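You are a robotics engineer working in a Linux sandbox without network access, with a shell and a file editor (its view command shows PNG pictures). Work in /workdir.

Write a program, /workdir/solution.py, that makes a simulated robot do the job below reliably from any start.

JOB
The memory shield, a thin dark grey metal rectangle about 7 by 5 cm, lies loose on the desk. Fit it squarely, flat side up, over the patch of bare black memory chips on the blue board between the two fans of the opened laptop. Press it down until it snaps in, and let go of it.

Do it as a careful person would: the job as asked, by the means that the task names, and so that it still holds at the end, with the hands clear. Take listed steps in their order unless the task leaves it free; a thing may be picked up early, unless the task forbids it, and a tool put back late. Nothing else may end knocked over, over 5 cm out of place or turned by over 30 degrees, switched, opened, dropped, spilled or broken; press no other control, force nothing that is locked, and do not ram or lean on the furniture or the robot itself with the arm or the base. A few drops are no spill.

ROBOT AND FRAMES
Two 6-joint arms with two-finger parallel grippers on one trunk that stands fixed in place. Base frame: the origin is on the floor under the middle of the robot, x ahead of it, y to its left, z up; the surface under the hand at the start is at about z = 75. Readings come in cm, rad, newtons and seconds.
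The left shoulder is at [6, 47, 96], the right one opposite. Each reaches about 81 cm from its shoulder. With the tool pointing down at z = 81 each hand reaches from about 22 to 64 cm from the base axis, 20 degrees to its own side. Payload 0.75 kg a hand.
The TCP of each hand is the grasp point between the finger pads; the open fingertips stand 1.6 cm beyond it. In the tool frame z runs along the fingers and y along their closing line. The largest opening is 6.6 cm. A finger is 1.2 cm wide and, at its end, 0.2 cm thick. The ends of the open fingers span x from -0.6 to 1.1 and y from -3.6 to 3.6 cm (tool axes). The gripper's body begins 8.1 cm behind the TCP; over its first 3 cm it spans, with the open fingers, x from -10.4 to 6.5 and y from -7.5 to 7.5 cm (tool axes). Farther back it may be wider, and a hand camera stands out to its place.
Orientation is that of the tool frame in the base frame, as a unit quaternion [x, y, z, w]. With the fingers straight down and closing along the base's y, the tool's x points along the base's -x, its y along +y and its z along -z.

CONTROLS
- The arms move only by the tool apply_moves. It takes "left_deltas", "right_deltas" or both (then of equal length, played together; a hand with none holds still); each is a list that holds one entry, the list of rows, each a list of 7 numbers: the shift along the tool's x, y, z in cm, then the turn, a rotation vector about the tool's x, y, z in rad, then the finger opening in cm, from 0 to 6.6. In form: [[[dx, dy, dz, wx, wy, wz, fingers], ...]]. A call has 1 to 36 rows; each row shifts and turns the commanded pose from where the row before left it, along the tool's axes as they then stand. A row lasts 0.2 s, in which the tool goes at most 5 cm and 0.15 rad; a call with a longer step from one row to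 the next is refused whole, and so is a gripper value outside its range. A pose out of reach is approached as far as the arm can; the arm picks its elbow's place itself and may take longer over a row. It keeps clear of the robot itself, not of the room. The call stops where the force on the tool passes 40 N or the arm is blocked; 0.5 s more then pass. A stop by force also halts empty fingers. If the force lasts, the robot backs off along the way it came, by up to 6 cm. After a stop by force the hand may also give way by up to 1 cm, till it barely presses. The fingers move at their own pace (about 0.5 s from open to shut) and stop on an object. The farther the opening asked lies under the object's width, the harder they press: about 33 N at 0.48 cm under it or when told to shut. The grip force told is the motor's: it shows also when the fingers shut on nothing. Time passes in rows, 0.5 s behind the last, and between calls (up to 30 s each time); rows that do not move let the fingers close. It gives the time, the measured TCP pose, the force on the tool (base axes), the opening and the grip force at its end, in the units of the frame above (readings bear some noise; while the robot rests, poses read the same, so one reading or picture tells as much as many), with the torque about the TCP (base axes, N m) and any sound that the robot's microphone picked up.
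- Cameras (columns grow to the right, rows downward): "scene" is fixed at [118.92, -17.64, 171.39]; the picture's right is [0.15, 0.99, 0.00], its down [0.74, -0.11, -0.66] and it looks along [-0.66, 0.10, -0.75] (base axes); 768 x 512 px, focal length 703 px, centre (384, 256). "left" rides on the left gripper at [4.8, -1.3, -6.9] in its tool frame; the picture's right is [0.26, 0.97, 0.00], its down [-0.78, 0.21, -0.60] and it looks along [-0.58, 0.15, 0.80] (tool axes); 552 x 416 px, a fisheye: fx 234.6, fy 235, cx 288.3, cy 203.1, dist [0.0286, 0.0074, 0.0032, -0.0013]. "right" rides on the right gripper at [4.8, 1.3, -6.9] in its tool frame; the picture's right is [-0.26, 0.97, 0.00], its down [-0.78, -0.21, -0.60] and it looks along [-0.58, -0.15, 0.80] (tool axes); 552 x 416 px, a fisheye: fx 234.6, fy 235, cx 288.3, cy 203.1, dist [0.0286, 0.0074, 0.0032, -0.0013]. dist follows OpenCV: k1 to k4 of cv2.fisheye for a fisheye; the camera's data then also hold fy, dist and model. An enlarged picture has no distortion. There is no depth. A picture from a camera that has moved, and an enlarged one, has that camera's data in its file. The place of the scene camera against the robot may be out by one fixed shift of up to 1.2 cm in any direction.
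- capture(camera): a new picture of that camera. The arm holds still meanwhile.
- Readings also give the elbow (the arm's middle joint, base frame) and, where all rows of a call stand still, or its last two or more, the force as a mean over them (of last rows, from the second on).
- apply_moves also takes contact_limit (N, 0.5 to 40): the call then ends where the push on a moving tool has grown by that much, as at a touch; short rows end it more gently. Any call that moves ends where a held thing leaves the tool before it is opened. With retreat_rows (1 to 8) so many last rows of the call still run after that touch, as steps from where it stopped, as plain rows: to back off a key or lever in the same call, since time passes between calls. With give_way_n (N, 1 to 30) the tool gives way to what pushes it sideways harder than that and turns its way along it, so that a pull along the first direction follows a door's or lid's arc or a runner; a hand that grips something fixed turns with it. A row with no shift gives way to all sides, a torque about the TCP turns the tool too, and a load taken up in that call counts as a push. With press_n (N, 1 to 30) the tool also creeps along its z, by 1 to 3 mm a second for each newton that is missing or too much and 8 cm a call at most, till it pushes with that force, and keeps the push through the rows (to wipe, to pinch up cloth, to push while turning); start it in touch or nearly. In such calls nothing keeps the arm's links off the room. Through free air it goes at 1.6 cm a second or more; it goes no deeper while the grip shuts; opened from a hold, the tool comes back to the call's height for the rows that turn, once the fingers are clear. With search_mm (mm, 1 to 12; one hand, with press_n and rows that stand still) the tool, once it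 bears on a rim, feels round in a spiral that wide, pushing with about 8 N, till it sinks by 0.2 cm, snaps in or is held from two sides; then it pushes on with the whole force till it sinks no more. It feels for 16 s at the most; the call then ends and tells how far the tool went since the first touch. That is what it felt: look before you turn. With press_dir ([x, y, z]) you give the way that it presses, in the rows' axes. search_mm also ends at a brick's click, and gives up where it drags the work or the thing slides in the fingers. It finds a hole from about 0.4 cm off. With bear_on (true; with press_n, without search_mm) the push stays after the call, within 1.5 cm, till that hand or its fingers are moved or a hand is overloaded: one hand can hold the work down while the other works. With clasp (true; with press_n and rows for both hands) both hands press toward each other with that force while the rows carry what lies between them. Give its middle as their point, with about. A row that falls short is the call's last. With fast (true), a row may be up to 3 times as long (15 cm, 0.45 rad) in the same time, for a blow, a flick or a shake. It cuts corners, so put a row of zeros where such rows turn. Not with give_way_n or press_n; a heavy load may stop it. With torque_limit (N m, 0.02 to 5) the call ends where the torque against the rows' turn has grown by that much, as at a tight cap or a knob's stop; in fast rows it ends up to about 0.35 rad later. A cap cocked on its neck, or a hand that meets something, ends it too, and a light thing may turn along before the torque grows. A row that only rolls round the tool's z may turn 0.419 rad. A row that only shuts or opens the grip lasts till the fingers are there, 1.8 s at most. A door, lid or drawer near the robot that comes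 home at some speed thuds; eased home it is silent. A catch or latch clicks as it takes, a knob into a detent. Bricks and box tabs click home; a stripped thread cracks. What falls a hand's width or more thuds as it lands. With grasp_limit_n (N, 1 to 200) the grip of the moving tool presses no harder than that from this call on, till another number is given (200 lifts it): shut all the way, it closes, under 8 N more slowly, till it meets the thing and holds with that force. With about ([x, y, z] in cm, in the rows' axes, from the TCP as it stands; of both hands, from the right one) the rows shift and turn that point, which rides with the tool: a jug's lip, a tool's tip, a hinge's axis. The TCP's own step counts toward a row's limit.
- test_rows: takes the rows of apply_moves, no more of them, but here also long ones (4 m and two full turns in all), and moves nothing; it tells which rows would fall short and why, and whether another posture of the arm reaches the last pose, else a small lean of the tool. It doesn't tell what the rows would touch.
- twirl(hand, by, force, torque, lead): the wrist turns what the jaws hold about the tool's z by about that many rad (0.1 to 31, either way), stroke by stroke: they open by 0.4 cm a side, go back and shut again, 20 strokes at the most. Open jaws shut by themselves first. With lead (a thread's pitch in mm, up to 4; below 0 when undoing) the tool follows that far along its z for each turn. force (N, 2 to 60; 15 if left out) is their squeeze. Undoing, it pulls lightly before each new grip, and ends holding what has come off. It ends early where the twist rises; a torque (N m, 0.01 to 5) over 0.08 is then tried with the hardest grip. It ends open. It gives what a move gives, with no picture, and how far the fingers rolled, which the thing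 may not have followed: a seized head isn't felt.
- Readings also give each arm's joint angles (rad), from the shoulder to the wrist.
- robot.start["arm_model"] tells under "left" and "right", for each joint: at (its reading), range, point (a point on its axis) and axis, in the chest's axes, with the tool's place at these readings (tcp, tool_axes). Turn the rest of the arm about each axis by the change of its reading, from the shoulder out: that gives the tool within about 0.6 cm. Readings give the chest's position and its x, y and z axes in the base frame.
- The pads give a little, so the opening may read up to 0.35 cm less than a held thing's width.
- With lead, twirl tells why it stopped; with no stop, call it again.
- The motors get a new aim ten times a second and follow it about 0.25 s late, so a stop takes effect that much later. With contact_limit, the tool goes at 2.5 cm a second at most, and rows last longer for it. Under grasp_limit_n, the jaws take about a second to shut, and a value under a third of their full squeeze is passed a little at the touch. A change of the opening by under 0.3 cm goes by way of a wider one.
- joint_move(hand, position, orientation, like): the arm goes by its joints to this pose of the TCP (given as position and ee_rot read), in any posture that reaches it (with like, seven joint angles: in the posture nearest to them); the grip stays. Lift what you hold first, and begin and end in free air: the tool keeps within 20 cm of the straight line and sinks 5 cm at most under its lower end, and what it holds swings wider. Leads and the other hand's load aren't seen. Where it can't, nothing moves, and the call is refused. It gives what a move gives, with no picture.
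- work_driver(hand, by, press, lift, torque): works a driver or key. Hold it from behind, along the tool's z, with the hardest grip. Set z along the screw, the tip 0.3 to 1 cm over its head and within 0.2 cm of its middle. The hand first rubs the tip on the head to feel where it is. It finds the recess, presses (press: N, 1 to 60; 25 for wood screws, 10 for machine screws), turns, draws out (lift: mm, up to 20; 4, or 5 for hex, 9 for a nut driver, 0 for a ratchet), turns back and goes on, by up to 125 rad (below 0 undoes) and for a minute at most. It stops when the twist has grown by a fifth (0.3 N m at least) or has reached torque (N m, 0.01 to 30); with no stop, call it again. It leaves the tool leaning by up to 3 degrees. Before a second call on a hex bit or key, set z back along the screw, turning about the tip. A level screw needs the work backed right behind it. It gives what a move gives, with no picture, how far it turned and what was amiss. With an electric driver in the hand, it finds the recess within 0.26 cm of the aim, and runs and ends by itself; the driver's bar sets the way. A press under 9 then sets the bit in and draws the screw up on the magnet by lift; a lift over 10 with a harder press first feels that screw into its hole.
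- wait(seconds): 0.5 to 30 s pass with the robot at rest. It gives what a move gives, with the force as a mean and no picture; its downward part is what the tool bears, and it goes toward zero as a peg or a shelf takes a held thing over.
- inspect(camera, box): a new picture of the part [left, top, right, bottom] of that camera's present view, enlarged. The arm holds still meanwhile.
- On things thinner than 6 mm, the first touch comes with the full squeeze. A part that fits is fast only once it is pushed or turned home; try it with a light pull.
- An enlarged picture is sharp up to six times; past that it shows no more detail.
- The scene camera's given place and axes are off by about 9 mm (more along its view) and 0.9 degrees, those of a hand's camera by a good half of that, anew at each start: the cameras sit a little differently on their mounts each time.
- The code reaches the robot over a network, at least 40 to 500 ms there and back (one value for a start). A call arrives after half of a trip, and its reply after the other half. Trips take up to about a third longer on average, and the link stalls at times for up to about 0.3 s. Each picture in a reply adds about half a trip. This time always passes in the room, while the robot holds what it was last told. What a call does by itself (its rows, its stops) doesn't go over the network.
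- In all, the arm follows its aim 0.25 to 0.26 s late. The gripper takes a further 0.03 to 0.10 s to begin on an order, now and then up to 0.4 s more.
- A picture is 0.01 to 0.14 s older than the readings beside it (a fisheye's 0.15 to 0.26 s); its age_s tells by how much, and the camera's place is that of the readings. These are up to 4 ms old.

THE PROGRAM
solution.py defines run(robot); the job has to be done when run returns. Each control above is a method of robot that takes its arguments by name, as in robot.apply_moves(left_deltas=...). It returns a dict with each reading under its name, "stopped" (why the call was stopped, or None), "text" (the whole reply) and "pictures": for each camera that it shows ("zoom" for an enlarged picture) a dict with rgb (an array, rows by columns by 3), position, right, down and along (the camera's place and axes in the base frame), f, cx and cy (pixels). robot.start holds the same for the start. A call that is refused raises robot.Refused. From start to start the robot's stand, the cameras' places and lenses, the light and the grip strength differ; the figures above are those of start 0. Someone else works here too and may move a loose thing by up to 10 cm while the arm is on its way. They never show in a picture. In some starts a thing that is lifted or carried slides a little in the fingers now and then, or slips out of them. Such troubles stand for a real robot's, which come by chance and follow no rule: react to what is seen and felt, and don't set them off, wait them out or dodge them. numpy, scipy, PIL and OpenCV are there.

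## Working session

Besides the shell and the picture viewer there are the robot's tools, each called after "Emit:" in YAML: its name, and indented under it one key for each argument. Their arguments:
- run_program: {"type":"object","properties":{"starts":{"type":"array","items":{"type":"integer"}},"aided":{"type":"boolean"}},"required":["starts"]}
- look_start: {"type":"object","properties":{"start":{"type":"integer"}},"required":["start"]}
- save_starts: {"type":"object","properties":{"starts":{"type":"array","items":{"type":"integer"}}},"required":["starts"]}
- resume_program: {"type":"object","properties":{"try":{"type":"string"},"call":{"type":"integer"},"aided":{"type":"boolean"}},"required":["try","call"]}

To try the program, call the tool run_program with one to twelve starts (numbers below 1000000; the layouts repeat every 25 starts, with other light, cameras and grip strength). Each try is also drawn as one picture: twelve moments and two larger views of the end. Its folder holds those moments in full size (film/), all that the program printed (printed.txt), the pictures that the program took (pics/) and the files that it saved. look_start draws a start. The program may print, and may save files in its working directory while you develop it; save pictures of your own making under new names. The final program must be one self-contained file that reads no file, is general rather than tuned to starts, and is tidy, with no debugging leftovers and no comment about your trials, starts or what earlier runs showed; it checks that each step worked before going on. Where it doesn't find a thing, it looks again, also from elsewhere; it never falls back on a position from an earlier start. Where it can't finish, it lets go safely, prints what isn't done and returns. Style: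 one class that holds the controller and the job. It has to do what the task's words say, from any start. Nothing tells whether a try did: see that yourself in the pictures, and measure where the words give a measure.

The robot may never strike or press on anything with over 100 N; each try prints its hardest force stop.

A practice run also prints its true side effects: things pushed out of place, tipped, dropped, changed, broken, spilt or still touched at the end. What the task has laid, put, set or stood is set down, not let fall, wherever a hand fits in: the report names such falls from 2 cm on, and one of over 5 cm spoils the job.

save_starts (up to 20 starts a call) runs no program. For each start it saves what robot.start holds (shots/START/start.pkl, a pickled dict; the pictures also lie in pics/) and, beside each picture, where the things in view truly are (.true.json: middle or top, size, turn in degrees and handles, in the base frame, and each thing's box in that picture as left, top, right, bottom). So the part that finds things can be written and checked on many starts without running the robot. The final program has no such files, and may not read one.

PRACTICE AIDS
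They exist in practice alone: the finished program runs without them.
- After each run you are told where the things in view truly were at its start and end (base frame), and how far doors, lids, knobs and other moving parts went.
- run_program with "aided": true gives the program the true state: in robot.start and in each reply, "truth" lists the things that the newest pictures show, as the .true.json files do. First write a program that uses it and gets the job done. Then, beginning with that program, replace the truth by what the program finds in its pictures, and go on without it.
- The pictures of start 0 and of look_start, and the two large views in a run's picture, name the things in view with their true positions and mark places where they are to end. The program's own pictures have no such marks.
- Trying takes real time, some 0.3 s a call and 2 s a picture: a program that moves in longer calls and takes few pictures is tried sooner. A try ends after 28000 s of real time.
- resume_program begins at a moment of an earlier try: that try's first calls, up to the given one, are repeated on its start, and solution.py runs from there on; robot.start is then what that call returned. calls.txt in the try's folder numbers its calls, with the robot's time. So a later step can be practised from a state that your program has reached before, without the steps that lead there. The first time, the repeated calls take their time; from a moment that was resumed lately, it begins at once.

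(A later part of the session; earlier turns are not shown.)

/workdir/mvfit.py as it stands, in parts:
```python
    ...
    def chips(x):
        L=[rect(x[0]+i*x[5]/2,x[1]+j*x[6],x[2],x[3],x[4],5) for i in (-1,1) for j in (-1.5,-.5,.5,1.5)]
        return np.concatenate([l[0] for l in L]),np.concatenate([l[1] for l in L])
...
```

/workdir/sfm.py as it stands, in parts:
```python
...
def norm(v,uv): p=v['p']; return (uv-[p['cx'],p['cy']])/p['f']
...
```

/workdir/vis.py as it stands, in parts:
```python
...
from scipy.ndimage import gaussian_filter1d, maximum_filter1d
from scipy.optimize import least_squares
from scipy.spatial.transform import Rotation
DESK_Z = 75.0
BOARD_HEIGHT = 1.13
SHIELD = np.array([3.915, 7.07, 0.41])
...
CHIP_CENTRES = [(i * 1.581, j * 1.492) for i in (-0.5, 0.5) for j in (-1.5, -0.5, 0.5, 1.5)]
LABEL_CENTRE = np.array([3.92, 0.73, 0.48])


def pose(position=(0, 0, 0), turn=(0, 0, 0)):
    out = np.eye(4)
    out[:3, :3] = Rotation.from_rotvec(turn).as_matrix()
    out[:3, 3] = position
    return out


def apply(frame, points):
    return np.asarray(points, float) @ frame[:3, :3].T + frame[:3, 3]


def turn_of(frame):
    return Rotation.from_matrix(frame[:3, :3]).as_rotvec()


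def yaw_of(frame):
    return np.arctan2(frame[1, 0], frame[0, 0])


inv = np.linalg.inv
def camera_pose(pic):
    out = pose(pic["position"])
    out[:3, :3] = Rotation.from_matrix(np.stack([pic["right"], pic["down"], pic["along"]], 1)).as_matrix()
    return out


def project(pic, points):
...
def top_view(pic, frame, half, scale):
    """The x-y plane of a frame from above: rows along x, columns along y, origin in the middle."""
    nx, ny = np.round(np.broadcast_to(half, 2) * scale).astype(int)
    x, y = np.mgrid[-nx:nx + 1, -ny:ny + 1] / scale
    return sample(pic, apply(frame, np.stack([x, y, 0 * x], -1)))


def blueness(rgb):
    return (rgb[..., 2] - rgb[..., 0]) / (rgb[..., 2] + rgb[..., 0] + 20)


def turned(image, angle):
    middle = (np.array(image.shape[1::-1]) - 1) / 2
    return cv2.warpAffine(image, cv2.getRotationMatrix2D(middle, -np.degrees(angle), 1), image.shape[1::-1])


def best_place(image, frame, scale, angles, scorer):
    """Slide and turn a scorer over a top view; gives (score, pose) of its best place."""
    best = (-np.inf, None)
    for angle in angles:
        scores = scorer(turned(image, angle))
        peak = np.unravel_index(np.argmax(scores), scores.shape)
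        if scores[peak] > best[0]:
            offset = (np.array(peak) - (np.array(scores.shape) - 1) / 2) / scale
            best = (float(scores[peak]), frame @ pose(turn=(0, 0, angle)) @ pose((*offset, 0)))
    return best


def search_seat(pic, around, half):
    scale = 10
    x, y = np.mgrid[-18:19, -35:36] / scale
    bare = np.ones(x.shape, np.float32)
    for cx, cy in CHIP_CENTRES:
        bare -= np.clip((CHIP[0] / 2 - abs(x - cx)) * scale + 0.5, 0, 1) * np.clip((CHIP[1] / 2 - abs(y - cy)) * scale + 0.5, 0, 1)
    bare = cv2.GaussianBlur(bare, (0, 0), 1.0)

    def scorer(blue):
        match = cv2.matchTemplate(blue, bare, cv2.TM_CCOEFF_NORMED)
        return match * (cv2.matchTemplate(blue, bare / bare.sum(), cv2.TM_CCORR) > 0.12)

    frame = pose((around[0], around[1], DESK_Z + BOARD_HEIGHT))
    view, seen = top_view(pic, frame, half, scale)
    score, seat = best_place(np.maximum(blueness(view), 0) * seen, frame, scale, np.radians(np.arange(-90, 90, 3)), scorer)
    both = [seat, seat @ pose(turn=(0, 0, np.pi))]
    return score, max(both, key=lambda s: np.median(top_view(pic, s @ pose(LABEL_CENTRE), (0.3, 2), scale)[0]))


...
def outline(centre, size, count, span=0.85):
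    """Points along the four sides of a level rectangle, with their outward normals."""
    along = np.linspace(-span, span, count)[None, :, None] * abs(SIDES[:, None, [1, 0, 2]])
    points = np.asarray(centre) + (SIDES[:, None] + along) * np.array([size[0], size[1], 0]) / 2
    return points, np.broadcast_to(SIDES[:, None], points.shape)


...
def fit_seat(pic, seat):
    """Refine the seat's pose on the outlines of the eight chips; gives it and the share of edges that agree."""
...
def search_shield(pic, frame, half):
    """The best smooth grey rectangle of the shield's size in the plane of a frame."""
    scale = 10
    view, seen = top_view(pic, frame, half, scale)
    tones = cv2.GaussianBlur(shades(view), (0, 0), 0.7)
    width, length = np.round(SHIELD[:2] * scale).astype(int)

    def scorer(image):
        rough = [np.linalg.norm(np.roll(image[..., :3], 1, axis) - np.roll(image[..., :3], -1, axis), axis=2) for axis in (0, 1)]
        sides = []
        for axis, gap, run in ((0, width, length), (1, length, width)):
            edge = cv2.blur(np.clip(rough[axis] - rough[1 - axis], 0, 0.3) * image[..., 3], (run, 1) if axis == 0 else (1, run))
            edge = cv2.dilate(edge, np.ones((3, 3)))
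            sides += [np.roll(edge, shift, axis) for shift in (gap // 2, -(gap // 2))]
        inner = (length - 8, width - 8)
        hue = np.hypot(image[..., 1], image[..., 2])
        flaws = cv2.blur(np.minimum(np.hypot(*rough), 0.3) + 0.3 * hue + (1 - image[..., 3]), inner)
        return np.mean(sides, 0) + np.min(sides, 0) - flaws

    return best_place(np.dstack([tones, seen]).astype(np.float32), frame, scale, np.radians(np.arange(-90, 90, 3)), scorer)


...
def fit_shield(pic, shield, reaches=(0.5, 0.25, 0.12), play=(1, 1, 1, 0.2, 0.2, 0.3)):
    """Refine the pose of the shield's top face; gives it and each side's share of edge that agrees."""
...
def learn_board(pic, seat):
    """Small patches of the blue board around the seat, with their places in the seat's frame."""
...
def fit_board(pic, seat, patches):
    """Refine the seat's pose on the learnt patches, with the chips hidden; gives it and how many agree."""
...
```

```bash
cd /workdir && cp vis.py vis_old.py && python3 - <<'E'
s=open('vis.py').read()
s=s.replace("from scipy.optimize import least_squares","from scipy.optimize import least_squares, lsq_linear")
s=s.replace("LABEL_CENTRE = np.array([3.92, 0.73, 0.48])\n","")
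a=s.index('def best_place'); b=s.index('def search_seat')
s=s[:a]+'''def best_places(image, frame, scale, scorer):
    """Slide and turn a scorer over a top view; gives (score, pose) of its distinct peaks, best first."""
    peaks = []
    for angle in np.radians(np.arange(-90, 90, 3)):
        scores = scorer(turned(image, angle)).astype(np.float32)
        cells = np.argwhere(scores == cv2.dilate(scores, np.ones((21, 21))))
        for cell in cells[np.argsort(-scores[tuple(cells.T)])[:3]]:
            offset = (cell - (np.array(scores.shape) - 1) / 2) / scale
            peaks.append((float(scores[tuple(cell)]), frame @ pose(turn=(0, 0, angle)) @ pose((*offset, 0))))
    places = []
    for score, place in sorted(peaks, key=lambda peak: -peak[0]):
        if all(np.linalg.norm(place[:3, 3] - other[:3, 3]) > 2 for _, other in places):
            places.append((score, place))
    return places


'''+s[b:]
s=s.replace("def search_seat(pic, around, half):\n",'def search_seat(pic, frame, half):\n    """The best match of eight dark chips on blue in the plane of a frame, as (score, pose)."""\n')
a=s.index('    frame = pose((around[0]'); b=s.index('SIDES =')
s=s[:a]+'''    view, seen = top_view(pic, frame, half, scale)
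    return best_places(np.maximum(blueness(view), 0) * seen, frame, scale, scorer)[0]


'''+s[b:]
s=s.replace("return best_place(np.dstack([tones, seen]).astype(np.float32), frame, scale, np.radians(np.arange(-90, 90, 3)), scorer)","return best_places(np.dstack([tones, seen]).astype(np.float32), frame, scale, scorer)")
open('vis.py','w').write(s)
E
cat > main.py <<'E'


LEAN = np.radians(10)
HAND = pose((0.3, 0, 1.65)) @ inv(pose(turn=(LEAN, 0, 0)) @ pose(turn=(0, 0, -np.pi / 2)) @ pose(turn=(0, np.pi, 0)))
JOINTS = [0, 1, 3, 4, 5, 6]
SHOULDER_SLACK = 0.06
SEATED = pose((0, 0, 0.47))
RIM_HEIGHT = 0.5
WIDE, ASTRIDE, GRIP, RELEASE, PRESS = 6.6, 5.8, 3.2, 4.6, 2.2
DOWN = np.array([0, 0, -1, 0, 0, 0.0])


def above(frame, height):
    return frame @ pose((0, 0, height))


def line(start, end, step=2.5):
    """Poses from one to another, eased at both ends."""
    turn, shift = turn_of(inv(start) @ end), end[:3, 3] - start[:3, 3]
    count = int(np.ceil(1.6 * max(np.linalg.norm(shift) / step, np.linalg.norm(turn) / 0.13, 0.1)))
    shares = (1 - np.cos(np.pi * np.arange(1, count + 1) / count)) / 2
    return [pose(shift * share) @ start @ pose(turn=turn * share) for share in shares]


def rows_through(aims, opening):
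    steps = [inv(a) @ b for a, b in zip(aims, aims[1:])]
    return [[*map(float, step[:3, 3]), *map(float, turn_of(step)), opening] for step in steps]


class Trouble(Exception):
    """A step did not work."""


class ShieldFitter:
    def __init__(self, robot):
        self.robot = robot
        self.state = robot.start
        self.arm = {key: np.array(value, float) for key, value in robot.start["arm_model"]["right"].items()}
        self.chest = pose(robot.start["chest position"])
        self.lens = robot.start["pictures"]["right"]
        self.mount = inv(self.tool()) @ camera_pose(self.lens)
        self.hand = HAND
        self.aim = self.tool()
        self.opening = WIDE
        self.seat = self.patches = self.shield = self.held = self.picked_at = None
        self.snapped = False

    # Arm

    def tool(self, side="right"):
        return pose(self.state[side + "_position"], Rotation.from_quat(self.state[side + "_ee_rot"]).as_rotvec())

    def tips(self):
        return self.tool() @ self.hand

    def joints(self):
        return np.array(self.state["right_joint angles"])[JOINTS]

    def kinematics(self, joints):
        """The fingertips' pose at these joint angles, and the twist that each joint gives them."""
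        frame, hinges = self.chest, []
        for axis, point, angle in zip(self.arm["axis"][JOINTS], self.arm["point"][JOINTS], joints - self.arm["at"][JOINTS]):
            hinges.append((frame[:3, :3] @ axis, apply(frame, point)))
            frame = frame @ pose(point, axis * angle) @ pose(-point)
        tips = frame @ pose(self.arm["tcp"], Rotation.from_matrix(self.arm["tool_axes"].T).as_rotvec()) @ self.hand
        return tips, np.array([np.r_[np.cross(axis, tips[:3, 3] - point), axis] for axis, point in hinges]).T

    def joints_for(self, aim):
        """The joint angles for a tool pose, or None if it is out of reach."""
        goal, joints = aim @ self.hand, self.joints()
        for _ in range(40):
            tips, twists = self.kinematics(joints)
            miss = np.r_[goal[:3, 3] - tips[:3, 3], turn_of(goal @ inv(tips))]
            if abs(miss).max() < 1e-3:
                return joints
            step = np.linalg.lstsq(twists, miss, rcond=None)[0]
            joints = np.clip(joints + step * min(1, 0.2 / abs(step).max()), *self.arm["range"][JOINTS].T)
        return None

    def play(self, aims, **options):
        """Run through tool poses; tells whether the arm got through without a stop."""
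        for first in range(0, len(aims), 36):
            part = aims[first:first + 36]
            self.state = self.robot.apply_moves(right_deltas=[rows_through([self.aim, *part], self.opening)], **options)
            self.snapped |= "snap" in str(self.state.get("heard"))
            if self.state["stopped"] or "out of reach" in self.state["text"]:
                self.aim = self.tool()
                return False
            self.aim = part[-1]
        return True

    def set_fingers(self, opening, **options):
        self.opening = opening
        self.play([self.aim] * 3, **options)

    def twist_to(self, goal, start=None):
        """The shift and turn from the fingertips, or another frame, to a level goal as the camera sees it."""
        start = self.tips() if start is None else start
        level = Rotation.from_rotvec(np.cross(self.seat[:3, 2], (0, 0, 1)))
        return np.r_[level.apply(goal[:3, 3] - start[:3, 3]), turn_of(goal @ inv(start))]

    def shifted(self, twist):
        tips = self.aim @ self.hand
        return pose(tips[:3, 3] + twist[:3], twist[3:]) @ pose(-tips[:3, 3]) @ self.aim

    def raised(self, aim, angle):
        """A tool pose swung up about the shoulder."""
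        shoulder = apply(self.chest, self.arm["point"][1])
        axis = np.cross(aim[:3, 3] - shoulder, (0, 0, 1))
        return pose(shoulder, axis / np.linalg.norm(axis) * angle) @ pose(-shoulder) @ aim

    def travel(self, aim):
        """Move so that the shoulder ends on the sinking side of its friction, where the arm follows finely."""
        start, end = self.joints_for(self.aim), self.joints_for(aim)
        if end is None:
            raise Trouble("a pose is out of reach")
        aims = line(self.aim, aim)
        if start is None or end[1] < start[1] + 0.005:
            aims = [self.raised(step, SHOULDER_SLACK) for step in [self.aim, *aims]]
            aims += line(aims[-1], aim, 1.4)
        if not self.play([*aims, aim]):
            raise Trouble(f"the arm was stopped ({self.state['stopped']})")

    def go(self, goal, start=None):
        self.travel(self.shifted(self.twist_to(goal, start)))

    def rise(self, height):
        self.travel(self.shifted(-height * DOWN))

    def trim(self, twist):
        """A small correction that spares the elbow and never turns the shoulder back."""
        twists = self.kinematics(self.joints())[1]
        weights = np.array([1, 1, 0.3, 4, 4, 5])
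        system = np.r_[twists * weights[:, None], np.diag([1, 1, 5, 1, 1, 0.3])]
        steps = lsq_linear(system, np.r_[twist * weights, np.zeros(6)], bounds=([-1, 0, -1, -1, -1, -1], 1)).x
        aim = self.shifted(twists @ steps)
        self.play([*line(self.aim, aim, 0.8), aim])

    def bear(self, depth):
        """Lean on what the fingertips touch, from the shoulder, so that they hardly slide."""
        twist = self.kinematics(self.joints())[1][:, 1]
        self.play(line(self.aim, self.shifted(twist * depth / -twist[2]), 0.6))

    def touch_down(self):
        """Sink until the fingertips rest on something; gives how far the aim has run on beyond it."""
        heights, lags = [], []
        for _ in range(14):
            heights.append(self.tool()[2, 3])
            lags.append(self.aim[2, 3] - heights[-1])
            if len(heights) > 3 and heights[-4] - heights[-1] < 0.15:
                return lags[0] - lags[-1]
            self.trim(0.25 * DOWN)
        raise Trouble("the fingertips felt no surface")

    # Cameras

    def camera(self):
        place = self.tool() @ self.mount
        return dict(self.lens, position=place[:3, 3], right=place[:3, 0], down=place[:3, 1], along=place[:3, 2])

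    def capture(self, camera):
        return self.robot.capture(camera=camera)["pictures"][camera]

    def view(self, frame, size):
        """An enlarged picture of a rectangle from the hand's camera."""
        corners = [(i * size[0] / 2, j * size[1] / 2, 0) for i in (-1, 1) for j in (-1, 1)]
        pixels = project(self.camera(), apply(frame, corners))
        half = np.clip(np.ptp(pixels, axis=0).max() / 2, 30, 190)
        middle = np.clip((pixels.min(0) + pixels.max(0)) / 2, half, np.array(self.lens["rgb"].shape[1::-1]) - half)
        box = [int(edge) for edge in (*(middle - half), *(middle + half))]
        return self.robot.inspect(camera="right", box=box)["pictures"]["zoom"]

    def watch_board(self):
        pic = self.view(self.seat, (8, 11))
        seat, count = fit_board(pic, self.seat, self.patches)
        if count < 12:
            self.patches = None
            raise Trouble("the board is not where it was")
        self.shield, self.seat = seat @ inv(self.seat) @ self.shield, seat
        return pic

    def watch_shield(self, pic, guess, play=(1, 1, 1, 0.1, 0.1, 0.3)):
        for reaches in ((0.25, 0.12), (0.5, 0.25, 0.12), (0.9, 0.4, 0.12)):
            shield, agree = fit_shield(pic, guess, reaches, play)
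            if agree.min() > 0.3 and agree.mean() > 0.62:
                self.shield = shield
                return
        raise Trouble("the shield is not where it was")

    def watch_held(self, pic):
        if not 3.5 < self.state["right_grip_width"] < 4.2:
            raise Trouble("the shield is not between the fingers")
        self.watch_shield(pic, self.tips() @ self.held)
        self.held = inv(self.tips()) @ self.shield

    def watch_laid(self):
        """Where the shield lies on the board, in the seat's frame."""
        pic = self.watch_board()
        place = inv(self.seat) @ self.shield
        guess = self.seat @ pose((*place[:2, 3], 0), (0, 0, yaw_of(place))) @ SEATED
        self.watch_shield(pic, guess, (1, 1, 1e-3, 1e-4, 1e-4, 0.3))
        return inv(self.seat) @ self.shield

    # Job

    def park_left(self):
        start = self.tool("left")
        end = pose(np.array([28, 30, max(start[2, 3], 100)]) - start[:3, 3]) @ start
        self.state = self.robot.apply_moves(left_deltas=[rows_through([start, *line(start, end, 4)], WIDE)])

    def find_seat(self):
        desk = pose((45, 0, DESK_Z + BOARD_HEIGHT))
        score, guess = search_seat(self.capture("scene"), desk, 25)
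        spots = [guess[:2, 3]] * (score > 0.5) + [(38, -8), (45, -20), (32, 4)]
        for spot in spots:
            self.seat = pose((*spot, desk[2, 3]))
            self.go(above(self.seat, 7))
            score, seat = search_seat(self.capture("right"), self.seat, 14)
            if score > 0.45:
                self.seat, agree = fit_seat(self.view(seat, (5, 8)), seat)
                if agree > 0.6:
                    return
        raise Trouble("the memory chips were not found")

    def study_seat(self):
        """Learn the board around the chips from where the camera will be when the shield hides them."""
        self.find_seat()
        for height, size in ((3.5, (6, 9)), (1.8, (10, 13))):
            self.go(above(self.seat, height))
            pic = self.view(self.seat, size)
            self.seat, agree = fit_seat(pic, self.seat)
            if agree < 0.6:
                raise Trouble("the memory chips were lost from sight")
        self.patches = learn_board(pic, self.seat)

    def find_shield(self):
        spots = [self.seat @ pose((x, y, 0)) for x, y in ((-9, 0), (-9, -12), (-10, 6), (0, 0), (0, -12), (-9, -24))]
        if self.shield is not None:
            spots.insert(0, self.seat @ pose((*(inv(self.seat) @ self.shield)[:2, 3], 0)))
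        for spot in spots:
            if self.joints_for(self.shifted(self.twist_to(spot @ pose((0, -2, 10))))) is None:
                continue
            self.rise(max(0, 4 - (inv(self.seat) @ self.tips())[2, 3]))
            self.go(spot @ pose((0, -2, 10)))
            pic = self.capture("right")
            levels = (SHIELD[2] - BOARD_HEIGHT, SEATED[2, 3])
            places = [place for level in levels for place in search_shield(pic, above(spot, level), 16)[:3]]
            for score, place in sorted(places, key=lambda place: -place[0])[:4]:
                shield, agree = fit_shield(self.view(place, (6.5, 9.5)), place)
                if agree.min() > 0.5 and agree.mean() > 0.75 and abs((inv(place) @ shield)[2, 3]) < 1.5:
                    self.shield = shield
                    return
        raise Trouble("the shield was not found")

    def hover_over_shield(self, heights):
        """Bring the fingertips over the shield's middle in steps, looking again after each."""
        for height in heights:
            both = [self.shield, self.shield @ pose(turn=(0, 0, np.pi))]
            both.sort(key=lambda shield: abs(yaw_of(shield) - 1.0))
            self.shield = both[0]
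            twist = self.twist_to(above(self.shield, height))
            self.travel(self.shifted(twist)) if height > 1 else self.trim(twist)
            self.watch_shield(self.view(self.shield, (6.5, 9.5)), self.shield)

    def pick(self):
        self.hover_over_shield((4, 1.8))
        self.set_fingers(ASTRIDE)
        self.hover_over_shield((0.9, 0.4))
        overrun = self.touch_down()
        self.picked_at = self.shifted(-overrun * DOWN)
        self.play([self.raised(self.picked_at, SHOULDER_SLACK / 3)])
        self.watch_shield(self.view(self.shield, (6.5, 9.5)), self.shield)
        depth = -(inv(self.shield) @ self.tips())[2, 3]
        self.set_fingers(GRIP, grasp_limit_n=12)
        self.held = inv(self.tips()) @ self.shield
        self.held[0, 3] = 0
        self.travel(pose((0, 0, 2.9)) @ self.picked_at)
        self.watch_held(self.view(self.tips() @ self.held, (6.5, 9.5)))
        correction = pose((self.held[0, 3], 0, depth - SHIELD[2]))
        self.hand, self.held = self.hand @ correction, inv(correction) @ self.held

    def lay(self):
        """Centre the shield over the chips with the fingertips just over the laptop's rim, and let go."""
        goal = self.seat @ pose((0.05, 0, 0))
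        self.go(above(goal, 2.3), self.shield)
        for _ in range(20):
            self.watch_held(self.watch_board())
            goal = self.seat @ pose((0.05, 0, 0))
            twist = self.twist_to(goal, self.shield)
            corners = apply(inv(self.seat) @ self.shield, [(x, y, -SHIELD[2]) for x in (-2, 2) for y in (-3.5, 3.5)])
            gap = min((inv(self.seat) @ self.tips())[2, 3] - RIM_HEIGHT, corners[:, 2].min())
            if 0.05 < gap < 0.45 and np.hypot(*twist[:2]) < 0.07 and abs(twist[5]) < 0.015:
                break
            twist[2] = -max(0, gap - 0.25) * 0.7
            self.trim(twist) if gap > 0.05 else self.rise(0.8)
        self.set_fingers(RELEASE)
        self.held = None

    def press(self):
        """Press on the shield's middle; if it lies off its clips, slide it there under the fingertips."""
        self.watch_laid()
        self.rise(0.8)
        self.set_fingers(PRESS)
        for height in (0.8, 0.4):
            self.watch_laid()
            self.trim(self.twist_to(above(self.shield, height)))
        self.touch_down()
        for _ in range(20):
            if self.snapped:
                break
            self.watch_laid()
            twist = self.twist_to(self.seat @ SEATED, self.shield) * (1, 1, 0, 0, 0, 1)
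            self.play(line(self.aim, self.shifted(twist * min(1, 0.25 / np.hypot(*twist[:2]))), 0.2))
        if not self.snapped:
            raise Trouble("the shield did not snap in")
        self.bear(0.5)

    def check(self):
        self.rise(3.5)
        self.set_fingers(WIDE)
        place = self.watch_laid()
        if np.hypot(*place[:2, 3]) > 0.12 or abs(yaw_of(place)) > 0.03:
            self.snapped = False
            raise Trouble("the shield does not sit squarely")

    def let_go(self):
        """Put a held shield back where it was taken from, and lift the hand."""
        if self.held is not None and self.state["right_grip_width"] > 3.5:
            self.travel(pose((0, 0, 2.9)) @ self.picked_at)
            self.travel(pose((0, 0, 0.8)) @ self.picked_at)
            self.touch_down()
            self.shield = self.tips() @ self.held
            self.set_fingers(RELEASE)
        self.held = None
        self.rise(3)
        self.set_fingers(WIDE)

    def work(self):
        self.park_left()
        for _ in range(6):
            try:
                if self.patches is None:
                    self.study_seat()
                self.find_shield()
                place = inv(self.seat) @ self.shield
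                if np.hypot(*place[:2, 3]) > 1.2:
                    self.pick()
                    self.lay()
                else:
                    self.go(above(self.seat, 1.5))
                self.press()
                self.check()
                print("The shield is snapped in over the memory chips.")
                break
            except Trouble as trouble:
                print(f"Trying again: {trouble}.")
                self.let_go()
        else:
            print("Not done: the shield is not snapped in over the memory chips.")
        self.travel(self.shifted(np.array([-6, -10, 10, 0, 0, 0])))


def run(robot):
    ShieldFitter(robot).work()
E
cat > dev.py <<'E'


import pickle, functools
np.set_printoptions(suppress=True, precision=2, linewidth=200)
LOG = []


def show(T):
    return f"{T[:3,3].round(2)}{np.degrees(turn_of(T)).round(1)}"


def _wrap(name, after=None, before=None):
    f = getattr(ShieldFitter, name)
    def g(self, *a, **k):
        if before: before(self, *a, **k)
        r = f(self, *a, **k)
        if after: after(self, r, *a, **k)
        return r
    setattr(ShieldFitter, name, g)


def _play(s, r, aims, **k):
    rep = s.state
    extra = [l for l in rep['text'].split('\n') if not l.startswith(('left_', 'right_', 'time', 'chest', 'right joints', 'left joints', 'stops so far'))]
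    print(f"   t{rep['time_s']} n{len(aims)} lag", s.aim[:3, 3] - s.tool()[:3, 3], 'at', rep['right_position'], 'F', rep['right_force'], 'w', rep['right_grip_width'], rep['right_finger_force'], extra or '')


_wrap('play', _play)
for _n in 'study_seat find_shield pick lay press check let_go touch_down'.split():
    _wrap(_n, before=lambda s, *a, _n=_n, **k: print('==', _n))
_wrap('watch_shield', lambda s, r, *a, **k: print('  shield/seat', show(inv(s.seat) @ s.shield), 'tips/shield', show(inv(s.shield) @ s.tips()), 'tipz', (inv(s.seat) @ s.tips())[2, 3].round(2)))
_wrap('pick', lambda s, r: print('  hand corr', show(inv(HAND) @ s.hand)))
_wrap('study_seat', lambda s, r: print('  seat', show(s.seat), 'tips', show(inv(s.seat) @ s.tips()), len(s.patches)))


def _fn(name, fmt):
    f = globals()[name]
    def g(*a, **k):
        r = f(*a, **k); LOG.append((name, a, k, r)); print('    ', name, fmt(r)); return r
    globals()[name] = g


_fn('fit_shield', lambda r: r[1])
_fn('fit_seat', lambda r: round(r[1], 2))
_fn('fit_board', lambda r: r[1])
_fn('search_seat', lambda r: (round(r[0], 2), show(r[1])))
_fn('search_shield', lambda r: [(round(s, 2), show(p)) for s, p in r[:3]])


def run(robot):
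    try:
        ShieldFitter(robot).work()
    finally:
        pickle.dump(LOG, open('log.pkl', 'wb'))
        print('.' * 2500)
E
cat vis.py main.py dev.py > solution.py; python3 -c "import solution"
```

```text
(no output)
```

Emit:
run_program:
  starts: [2]

```text
start 2: the program ran to its end; ended at 178 s after 106 calls; force stops 0; side effects: none; picture: runs/015_start2/film.png
truly, at the start (base frame, cm): opened laptop middle [51.9, -2.0, 76.1], turned 90.0 degrees; left laptop fan middle [45.1, -10.8, 76.4], turned to -0.0 degrees (shut 0.0, open 360.0); wireless card middle [49.1, -11.7, 76.2], turned 90.0 degrees; right laptop fan middle [45.0, 10.7, 76.4], turned to -0.0 degrees (shut 0.0, open 360.0); memory shield middle [35.0, -2.0, 75.2], turned -90.0 degrees; laptop battery middle [39.7, -39.4, 75.3], turned -166.0 degrees; opened laptop's lid middle [52.0, -2.0, 75.2], turned to -0.0 degrees (shut 0.0, open 130.0); drive's plug middle [44.7, -47.1, 75.4], turned -180.0 degrees; touchpad module middle [58.8, -0.1, 76.0], turned 90.0 degrees; drive lead middle [55.1, -47.2, 75.4]; adapter's barrel plug middle [50.3, -53.1, 78.5], turned 0.0 degrees; USB cable middle [58.7, -47.2, 76.8]; grey parts tray middle [69.4, -34.5, 75.9], turned -90.0 degrees
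truly, at the end (base frame, cm): opened laptop middle [51.9, -2.0, 76.1], turned 90.0 degrees; left laptop fan middle [45.1, -10.8, 76.4], turned to -0.0 degrees (shut 0.0, open 360.0); wireless card middle [49.1, -11.7, 76.2], turned 90.0 degrees; memory shield middle [43.7, -1.0, 76.5], turned -90.0 degrees; opened laptop's lid middle [52.0, -2.0, 75.2], turned to -0.0 degrees (shut 0.0, open 130.0); tiny screw middle [55.3, -4.4, 75.9], turned 90.0 degrees; right laptop fan middle [45.0, 10.7, 76.4], turned to 0.0 degrees (shut 0.0, open 360.0); tiny screw middle [55.3, 4.3, 75.9], turned 90.0 degrees; touchpad module middle [58.8, -0.1, 76.0], turned 90.0 degrees; tiny screw middle [62.4, -4.4, 75.9], turned 90.0 degrees; laptop battery middle [39.7, -39.4, 75.3], turned -166.0 degrees; drive's plug middle [44.7, -47.1, 75.4], turned -180.0 degrees; precision screwdriver middle [75.0, -6.5, 75.9], turned -90.0 degrees; grey parts tray middle [69.4, -34.5, 75.9], turned -90.0 degrees; drive lead middle [55.1, -47.2, 75.4]; USB cable middle [58.7, -47.2, 76.8]
truly, parts that move: left laptop fan turns from 0 (shut) to 360 (open) degrees: -0 at the start, -0 to -0 on the way, -0 at the end; right laptop fan turns from 0 (shut) to 360 (open) degrees: -0 at the start, -0 to -0 on the way, 0 at the end; opened laptop's lid turns from 0 (shut) to 130 (open) degrees: -0 at the start, -0 to -0 on the way, -0 at the end
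................................................................................................................................................................................................................................................................................................................................................................................................................................................................................................................................................................................................................................................................................................................................................................................................................................................................................................................................................................................................................................................................................................................................................................................................................................................................................................................................................................................................................................................................................................................................................................................................................................................................................................................................................................................................................................................................................................................................................................................................................................................................................................................................................................................................................................................................................................................................................................................................................................................................................................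...................................................................................................
```

```bash
cd /workdir; cat runs/015_start2/printed.txt | cut -c1-200
```

```text
== study_seat
     search_seat (0.85, '[44.7  -1.6  76.13][0. 0. 0.]')
   t9.3 n21 lag [-0.06  0.08 -0.16] at [44.75, -2.28, 84.85] F [-14.2, -16.0, 0.0] w 6.59 0.1 
     search_seat (0.83, '[43.24 -0.82 76.13][ 0.  0. -3.]')
     fit_seat 0.98
   t12.3 n4 lag [-0.28 -0.09 -0.6 ] at [43.92, -1.36, 81.87] F [5.0, 3.3, 4.7] w 6.59 0.0 
     fit_seat 0.98
   t14.0 n3 lag [-0.09 -0.32 -0.69] at [43.54, -1.37, 79.8] F [4.4, 5.6, 5.0] w 6.59 0.1 
     fit_seat 0.88
  seat [43.58 -1.01 76.33][ 0.2  2.8 -3.6] tips [-0.2   0.25  1.9 ][0.9 0.2 0.2] 225
== find_shield
   t17.1 n9 lag [-0.03 -0.12 -0.52] at [43.48, -1.57, 81.73] F [-6.1, -6.8, 4.2] w 6.59 0.1 
   t20.3 n13 lag [-0.08  0.01 -0.47] at [34.75, -3.17, 87.86] F [-5.7, -9.8, 0.4] w 6.59 0.1 
     search_shield [(0.39, '[34.5  -1.74 76.04][ 0.2  2.8 -3.6]'), (0.23, '[21.04  7.03 76.73][ -2.    2.3 -93.6]'), (0.16, '[21.89 -5.59 76.63][ -1.4   2.6 -69.6]')]
     search_shield [(0.22, '[34.65 -1.75 77.23][ 0.2  2.8 -3.6]'), (0.21, '[ 21.5  -13.11  77.81][ 2.2  2.1 83.4]'), (0.2, '[22.88  6.56 77.83][ 2.2  2.1 83.4]')]
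     fit_shield [1. 1. 1. 1.]
== pick
   t26.5 n6 lag [-0.18 -0.15 -0.77] at [35.16, -2.44, 81.61] F [3.3, 4.5, 6.2] w 6.59 0.1 
     fit_shield [1. 1. 1. 1.]
  shield/seat [-8.63 -1.51 -1.04][ 0.4 -0.  -0.4] tips/shield [0.08 0.19 4.35][ 0.1 -0.3  0.4] tipz 3.31
   t28.1 n3 lag [-0.17 -0.14 -0.76] at [35.06, -2.61, 79.05] F [3.3, 4.3, 5.2] w 6.59 0.1 
     fit_shield [1. 1. 1. 1.]
  shield/seat [-8.47 -1.54 -1.11][ 0.4  0.  -0.5] tips/shield [-0.05  0.02  1.86][0.2 0.  0. ] tipz 0.75
   t30.0 n3 lag [-0.09 -0.07 -0.54] at [34.98, -2.68, 78.83] F [-0.1, 0.0, 3.2] w 5.8 0.1 
   t31.2 n3 lag [ 0.1   0.2  -0.34] at [34.91, -2.9, 77.9] F [-10.4, -14.7, 5.0] w 5.8 0.1 
     fit_shield [1. 1. 1. 1.]
  shield/seat [-8.39 -1.51 -1.05][ 0.4 -0.1 -0.5] tips/shield [-0.21 -0.34  0.64][-0.6  0.5 -0.3] tipz -0.41
   t32.6 n2 lag [ 0.05  0.18 -0.38] at [35.18, -2.57, 77.71] F [-5.7, -9.0, 4.2] w 5.8 0.0 
     fit_shield [1. 1. 1. 1.]
  shield/seat [-8.39 -1.51 -1.03][ 0.4 -0.1 -0.5] tips/shield [0.06 0.03 0.45][ 0.3 -0.2  0.2] tipz -0.58
== touch_down
   t34.0 n2 lag [ 0.07  0.22 -0.28] at [35.16, -2.61, 77.36] F [-9.8, -14.3, 4.8] w 5.8 0.1 
   t35.1 n2 lag [ 0.02  0.21 -0.27] at [35.21, -2.6, 77.1] F [-9.1, -13.2, 3.9] w 5.8 0.0 
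   t36.1 n2 lag [ 0.03  0.17 -0.32] at [35.2, -2.56, 76.9] F [-9.0, -13.4, 5.3] w 5.8 0.6 
   t37.2 n2 lag [-0.03  0.13 -0.59] at [35.26, -2.52, 76.93] F [-4.5, -6.8, 7.1] w 5.81 0.7 
   t38.3 n2 lag [-0.04  0.11 -0.84] at [35.27, -2.5, 76.93] F [-7.4, -10.2, 11.0] w 5.82 1.3 
   t39.3 n2 lag [-0.06  0.1  -1.08] at [35.29, -2.49, 76.92] F [-9.7, -12.4, 14.1] w 5.87 2.1 
   t40.2 n1 lag [0.09 0.38 0.7 ] at [35.35, -2.46, 76.91] F [3.1, 3.4, -1.4] w 5.81 0.0 
     fit_shield [1. 1. 1. 1.]
  shield/seat [-8.32 -1.47 -1.02][ 0.6 -0.2 -0.5] tips/shield [ 0.19  0.1  -0.36][ 0.3 -0.3 -0.1] tipz -1.37
   t43.2 n3 lag [0.13 0.4  0.66] at [35.31, -2.48, 76.95] F [-7.4, -8.8, -0.4] w 3.9 10.0 
   t45.5 n8 lag [-0.04  0.09 -0.36] at [35.27, -2.48, 79.8] F [-3.9, -6.2, 3.5] w 3.9 10.1 
     fit_shield [1. 1. 1. 1.]
  shield/seat [-8.31 -1.54  1.86][ 0.6  0.  -0.6] tips/shield [-0.03  0.15 -0.35][ 0.2 -0.7  0.1] tipz 1.51
  hand corr [ 0.03 -0.   -0.05][ 0. -0.  0.]
== lay
   t47.9 n7 lag [ 0.24  0.1  -0.24] at [43.44, -1.47, 80.13] F [-19.8, -20.3, 1.2] w 3.9 10.2 
     fit_board 80
     fit_shield [1.   0.97 1.   1.  ]
  shield/seat [-0.22 -0.04  2.61][-0.1 -0.5  0.1] tips/shield [-0.02  0.16 -0.44][ 0.3  0.2 -0. ] tipz 2.16
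   t50.6 n4 lag [ 0.16  0.11 -0.22] at [43.8, -1.48, 79.11] F [-17.9, -18.6, 2.9] w 3.9 10.2 
     fit_board 86
     fit_shield [1. 1. 1. 1.]
  shield/seat [ 0.13 -0.04  1.62][-0.1  0.   0. ] tips/shield [-0.02  0.19 -0.43][ 0.4 -0.1  0.1] tipz 1.19
   t52.9 n2 lag [ 0.01  0.14 -0.31] at [43.88, -1.46, 78.9] F [-11.9, -12.6, 2.9] w 3.9 10.0 
     fit_board 86
     fit_shield [1.   0.77 1.   1.  ]
  shield/seat [0.18 0.   1.39][ 0.   0.4 -0.1] tips/shield [ 0.01  0.16 -0.45][ 0.2 -0.5  0.2] tipz 0.94
   t55.2 n2 lag [-0.15  0.1  -0.45] at [43.91, -1.4, 78.91] F [1.6, 0.7, 3.2] w 3.9 10.3 
     fit_board 90
     fit_shield [1.   0.93 1.   1.  ]
  shield/seat [0.26 0.08 1.39][0.3 0.2 0. ] tips/shield [-0.03  0.15 -0.44][ 0.2 -0.6  0. ] tipz 0.95
   t57.5 n2 lag [-0.23  0.01 -0.47] at [43.78, -1.35, 78.8] F [-8.7, -10.1, 3.1] w 3.9 9.6 
     fit_board 91
     fit_shield [1.   0.77 1.   1.  ]
  shield/seat [0.09 0.1  1.27][-0.1  0.4 -0.1] tips/shield [-0.    0.15 -0.45][ 0.2 -0.6  0.3] tipz 0.81
   t59.8 n2 lag [-0.16 -0.02 -0.42] at [43.67, -1.41, 78.7] F [-1.9, -2.0, 2.8] w 3.9 10.5 
     fit_board 93
     fit_shield [0.97 0.97 1.   1.  ]
  shield/seat [-0.02  0.05  1.17][-0.7  0.4  0. ] tips/shield [ 0.01  0.15 -0.44][ 0.6 -0.5  0.2] tipz 0.73
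   t62.1 n2 lag [-0.06 -0.07 -0.4 ] at [43.64, -1.42, 78.65] F [-4.3, -4.3, 2.8] w 3.9 9.8 
     fit_board 91
     fit_shield [1. 1. 1. 1.]
  shield/seat [-0.05  0.04  1.1 ][-0.8  0.3  0.1] tips/shield [ 0.02  0.15 -0.43][ 0.5 -0.4  0.1] tipz 0.67
   t64.4 n2 lag [ 0.06 -0.11 -0.4 ] at [43.63, -1.42, 78.63] F [-9.3, -9.7, 2.5] w 3.9 9.5 
     fit_board 93
     fit_shield [1. 1. 1. 1.]
  shield/seat [-0.05  0.02  1.06][-0.9  0.2  0.1] tips/shield [ 0.02  0.17 -0.41][ 0.6 -0.3  0.1] tipz 0.64
   t66.7 n2 lag [-0.   -0.14 -0.37] at [43.8, -1.42, 78.59] F [3.1, 4.9, 3.2] w 3.9 9.6 
     fit_board 93
     fit_shield [1.  0.9 1.  1. ]
  shield/seat [0.15 0.01 1.08][0.  0.4 0.1] tips/shield [-0.03  0.17 -0.47][ 0.2 -0.5  0.1] tipz 0.61
   t69.3 n2 lag [-0.07  0.05 -0.24] at [43.77, -1.6, 78.44] F [3.1, 3.4, 2.9] w 3.9 10.7 
     fit_board 96
     fit_shield [1. 1. 1. 1.]
  shield/seat [ 0.06 -0.19  0.89][-0.6  0.7  0. ] tips/shield [-0.04  0.12 -0.43][ 0.2 -0.5  0.1] tipz 0.46
   t72.7 n8 lag [-0.09  0.08 -0.45] at [43.79, -1.63, 79.45] F [-7.5, -7.8, 3.3] w 3.9 9.9 
     fit_board 86
     fit_shield [1. 1. 1. 1.]
  shield/seat [ 0.13 -0.19  1.92][-0.6 -0.3  0.2] tips/shield [-0.01  0.15 -0.44][0.7 0.  0.1] tipz 1.48
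   t75.2 n3 lag [ 0.09  0.26 -0.2 ] at [43.56, -1.62, 78.68] F [-18.0, -18.4, 3.2] w 3.9 9.7 
     fit_board 96
     fit_shield [0.97 0.87 1.   1.  ]
  shield/seat [-0.14 -0.17  1.15][-0.3  0.8  0.3] tips/shield [-0.02  0.15 -0.47][ 0.2 -0.2 -0. ] tipz 0.68
   t77.5 n2 lag [-0.05  0.03 -0.24] at [43.87, -1.25, 78.72] F [-0.6, -0.2, 1.9] w 3.9 9.4 
     fit_board 90
     fit_shield [1.   0.97 1.   0.93]
  shield/seat [0.21 0.21 1.2 ][ 0.7  0.3 -0.1] tips/shield [-0.04  0.17 -0.45][ 0.1 -0.4  0. ] tipz 0.75
   t79.9 n2 lag [-0.07  0.11 -0.16] at [43.73, -1.49, 78.62] F [-8.6, -9.6, 1.7] w 3.9 9.8 
     fit_board 93
     fit_shield [1.   0.83 1.   1.  ]
  shield/seat [ 0.06 -0.03  1.09][-0.6  0.6 -0.2] tips/shield [-0.01  0.14 -0.44][ 0.3 -0.7  0.1] tipz 0.65
   t82.6 n3 lag [-0.05  0.11 -0.13] at [43.71, -1.49, 78.59] F [1.1, 0.0, 2.0] w 4.6 0.0 
== press
     fit_board 109
     fit_shield [0.03 0.   0.   0.  ]
     fit_shield [0.03 0.03 0.   0.  ]
     fit_shield [0.03 0.03 0.   0.  ]
Trying again: the shield is not where it was.
== let_go
   t86.8 n9 lag [-0.12 -0.04 -0.76] at [43.78, -1.34, 82.22] F [4.6, 3.9, 4.5] w 4.6 0.1 
   t88.2 n3 lag [ 0.02  0.09 -0.21] at [43.64, -1.47, 81.67] F [2.9, 4.0, 3.3] w 6.57 0.1 
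== find_shield
   t90.5 n8 lag [ 0.04  0.07 -0.27] at [43.62, -1.45, 82.03] F [-20.5, -21.3, 1.0] w 6.57 0.0 
   t93.4 n11 lag [ 0.07 -0.14 -0.67] at [43.74, -3.45, 88.37] F [5.5, 6.2, 6.1] w 6.57 0.2 
     search_shield [(0.22, '[43.18 -0.83 75.65][ 0.4  2.6 -0.7]'), (0.12, '[47.81 -0.5  75.43][ 0.3  2.6 -3.7]'), (0.11, '[53.95 -9.   75.09][ 1.9  2.1 68.3]')]
     search_shield [(0.48, '[43.25 -0.71 76.83][ 0.3  2.6 -3.7]'), (0.11, '[53.98 -8.79 76.28][ 1.9  2.1 68.3]'), (0.1, '[31.89 -6.41 77.31][ -1.5   2.5 -81.7]')]
     fit_shield [0.93 1.   1.   1.  ]
   t99.6 n7 lag [ 0.13  0.3  -0.27] at [44.07, -2.12, 79.06] F [-18.0, -20.9, 3.6] w 6.57 0.0 
== press
     fit_board 125
     fit_shield [0.17 0.13 0.   0.  ]
     fit_shield [0.03 0.1  0.   0.  ]
     fit_shield [0.03 0.1  0.   0.  ]
Trying again: the shield is not where it was.
== let_go
   t103.7 n9 lag [-0.1  -0.03 -0.48] at [44.3, -1.79, 82.27] F [-6.9, -7.3, 3.1] w 6.57 0.1 
   t105.0 n3 lag [-0.1  -0.04 -0.46] at [44.3, -1.78, 82.25] F [-6.2, -8.1, 3.2] w 6.57 0.0 
== find_shield
   t107.3 n8 lag [-0.13 -0.08 -0.81] at [44.33, -1.74, 82.6] F [5.4, 5.4, 5.1] w 6.57 0.1 
   t110.0 n10 lag [-0.02 -0.08 -0.75] at [43.3, -3.4, 87.91] F [4.0, 4.7, 6.1] w 6.57 0.0 
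     search_shield [(0.24, '[43.17 -0.88 75.68][ 0.2  2.7 -6.6]'), (0.13, '[53.33 -8.82 75.16][ 1.8  2.2 65.3]'), (0.11, '[47.8  -0.57 75.47][ 0.3  2.7 -3.7]')]
     search_shield [(0.49, '[43.23 -0.79 76.87][ 0.3  2.7 -3.7]'), (0.12, '[53.57 -8.84 76.34][ 1.9  2.1 68.3]'), (0.11, '[31.31 -6.34 77.39][ -1.7   2.4 -84.6]')]
     fit_shield [0.93 1.   1.   1.  ]
   t116.7 n7 lag [-0.07  0.26 -0.25] at [44.18, -1.96, 79.02] F [-17.8, -20.3, 4.0] w 6.57 0.1 
== press
     fit_board 125
     fit_shield [0.1  0.07 0.   0.  ]
     fit_shield [0.1 0.1 0.  0. ]
     fit_shield [0.1  0.07 0.   0.  ]
Trying again: the shield is not where it was.
== let_go
   t121.0 n9 lag [-0.13  0.02 -0.41] at [44.24, -1.72, 82.18] F [-7.8, -9.8, 3.4] w 6.57 0.0 
   t122.2 n3 lag [-0.13  0.01 -0.39] at [44.24, -1.71, 82.16] F [-9.1, -9.3, 2.6] w 6.57 0.1 
== find_shield
   t124.5 n8 lag [-0.09  0.01 -0.58] at [44.2, -1.71, 82.35] F [-3.8, -4.2, 3.8] w 6.57 0.0 
   t127.2 n10 lag [ 0.01 -0.   -0.47] at [43.29, -3.49, 87.88] F [-12.7, -13.1, 0.1] w 6.57 0.0 
     search_shield [(0.27, '[43.18 -0.87 75.69][ 0.2  2.7 -6.6]'), (0.13, '[53.3  -8.99 75.17][ 1.8  2.1 65.4]'), (0.11, '[47.81 -0.57 75.48][ 0.3  2.6 -3.6]')]
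     search_shield [(0.49, '[43.24 -0.78 76.88][ 0.3  2.6 -3.6]'), (0.11, '[53.31 -8.87 76.36][ 1.8  2.1 65.4]'), (0.11, '[31.32 -6.45 77.39][ -1.6   2.4 -84.6]')]
     fit_shield [0.93 1.   1.   1.  ]
   t133.5 n7 lag [ 0.03  0.19 -0.28] at [44.09, -1.81, 79.34] F [-17.9, -19.8, 3.4] w 6.57 0.1 
== press
     fit_board 125
     fit_shield [0.   0.93 0.   0.  ]
     fit_shield [0. 0. 0. 0.]
     fit_shield [0. 0. 0. 0.]
Trying again: the shield is not where it was.
== let_go
   t137.9 n9 lag [-0.05  0.   -0.53] at [44.17, -1.62, 82.59] F [-6.2, -7.2, 3.6] w 6.57 0.1 
   t139.1 n3 lag [-0.05 -0.01 -0.51] at [44.17, -1.61, 82.57] F [-6.0, -7.2, 2.6] w 6.57 0.0 
== find_shield
   t141.4 n8 lag [-0.11 -0.07 -0.68] at [44.23, -1.55, 82.74] F [-3.5, -3.9, 4.5] w 6.57 0.0 
   t144.1 n10 lag [-0.1  -0.08 -0.71] at [43.4, -3.48, 87.99] F [5.3, 5.1, 4.8] w 6.57 0.0 
     search_shield [(0.26, '[43.07 -0.85 75.67][ 0.2  2.7 -6.6]'), (0.13, '[53.37 -8.81 75.14][ 1.8  2.2 65.4]'), (0.11, '[47.79 -0.56 75.45][ 0.3  2.7 -3.6]')]
     search_shield [(0.49, '[43.23 -0.78 76.86][ 0.3  2.7 -3.6]'), (0.12, '[31.3  -6.44 77.38][ -1.7   2.4 -84.6]'), (0.12, '[53.51 -8.8  76.33][ 1.9  2.1 68.4]')]
     fit_shield [0.9 1.  1.  1. ]
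   t151.2 n7 lag [-0.06  0.33 -0.27] at [44.05, -2.01, 79.06] F [-17.9, -19.7, 4.0] w 6.57 0.0 
== press
     fit_board 124
     fit_shield [0.1  0.07 0.   0.  ]
     fit_shield [0.03 0.03 0.   0.  ]
     fit_shield [0.03 0.03 0.   0.  ]
Trying again: the shield is not where it was.
== let_go
   t155.5 n9 lag [-0.2  -0.   -0.61] at [44.19, -1.68, 82.4] F [-7.9, -7.7, 1.8] w 6.57 0.0 
   t156.8 n3 lag [-0.19 -0.   -0.58] at [44.18, -1.68, 82.37] F [-5.9, -6.9, 2.0] w 6.57 0.0 
== find_shield
   t159.1 n8 lag [-0.08  0.13 -0.36] at [44.07, -1.81, 82.15] F [-21.0, -22.5, 0.4] w 6.57 0.0 
   t161.8 n10 lag [-0.06  0.02 -0.84] at [43.41, -3.39, 88.47] F [4.4, 4.4, 6.1] w 6.57 0.1 
     search_shield [(0.24, '[43.13 -0.77 75.69][ 0.2  2.7 -6.6]'), (0.13, '[53.42 -8.82 75.16][ 1.8  2.2 65.4]'), (0.11, '[52.89 -0.19 75.24][0.4 2.7 2.4]')]
     search_shield [(0.48, '[43.28 -0.79 76.87][ 0.3  2.7 -3.6]'), (0.11, '[53.87 -8.87 76.33][ 2.   2.1 71.4]'), (0.1, '[31.33 -6.25 77.39][ -1.7   2.4 -84.6]')]
     fit_shield [0.93 1.   1.   1.  ]
   t168.2 n7 lag [-0.07  0.37 -0.36] at [44.15, -1.97, 79.04] F [-18.4, -19.5, 3.1] w 6.57 0.0 
== press
     fit_board 125
     fit_shield [0.1  0.03 0.   0.03]
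     fit_shield [0.03 0.   0.   0.  ]
     fit_shield [0.03 0.   0.   0.  ]
Trying again: the shield is not where it was.
== let_go
   t172.5 n9 lag [-0.26  0.08 -0.73] at [44.34, -1.68, 82.41] F [7.0, 6.0, 5.2] w 6.57 0.1 
   t173.7 n3 lag [-0.21  0.08 -0.67] at [44.29, -1.68, 82.35] F [4.3, 4.6, 4.8] w 6.57 0.1 
Not done: the shield is not snapped in over the memory chips.
   t177.6 n16 lag [-0.1  -0.03 -0.75] at [38.18, -11.57, 92.43] F [1.3, 2.0, 5.5] w 6.57 0.1 
........................................................................................................................................................................................................
```

```bash
cd /workdir && cat > lp.py <<'E'
import sys,pickle
exec(open('vis.py').read())
np.set_printoptions(suppress=True, precision=3, linewidth=200)
def show(T): return f"{T[:3,3].round(3)}{np.degrees(turn_of(T)).round(2)}"
def load(r): return pickle.load(open(f'runs/{r}/log.pkl','rb'))
def grid(ims,out='v/a.png',cols=3):
    ims=[cv2.resize(np.ascontiguousarray(i).astype(np.uint8),(552,552)) if i.shape[:2]!=(552,552) else i for i in ims]
    while len(ims)%cols: ims.append(0*ims[0])
    cv2.imwrite(out,np.vstack([np.hstack(ims[i:i+cols]) for i in range(0,len(ims),cols)])[...,::-1])
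def draw(pic,T,col=(255,0,0)):
    im=pic['rgb'].copy()
    for p in project(pic,apply(T,outline((0,0,0),SHIELD,12,1)[0].reshape(-1,3))): cv2.circle(im,tuple(np.round(p).astype(int).tolist()),1,col,-1)
    return im
E
python3 - <<'E'
exec(open('/workdir/lp.py').read())
L=load('015_start2')
B=[x for x in L if x[0]=='fit_board']
ims=[]
for x in B[12:16]:
    pic=x[1][0]; seat=x[3][0]
    s,a=fit_shield(pic,seat@pose((0.05,0,0.7)))
    print(show(inv(seat)@s),a); ims.append(pic['rgb'])
grid(ims,cols=2)
E
```

```text
[0.214 0.209 1.199][ 0.63  0.29 -0.12] [1.    0.967 1.    0.933]
[ 0.065 -0.032  1.089][-0.6   0.59 -0.22] [1.    0.833 1.    1.   ]
[0.022 0.015 0.636][ 0.59  0.12 -0.23] [0.933 1.    1.    1.   ]
[ 0.031 -0.     0.637][ 0.65  0.18 -0.23] [0.867 1.    1.    1.   ]
```

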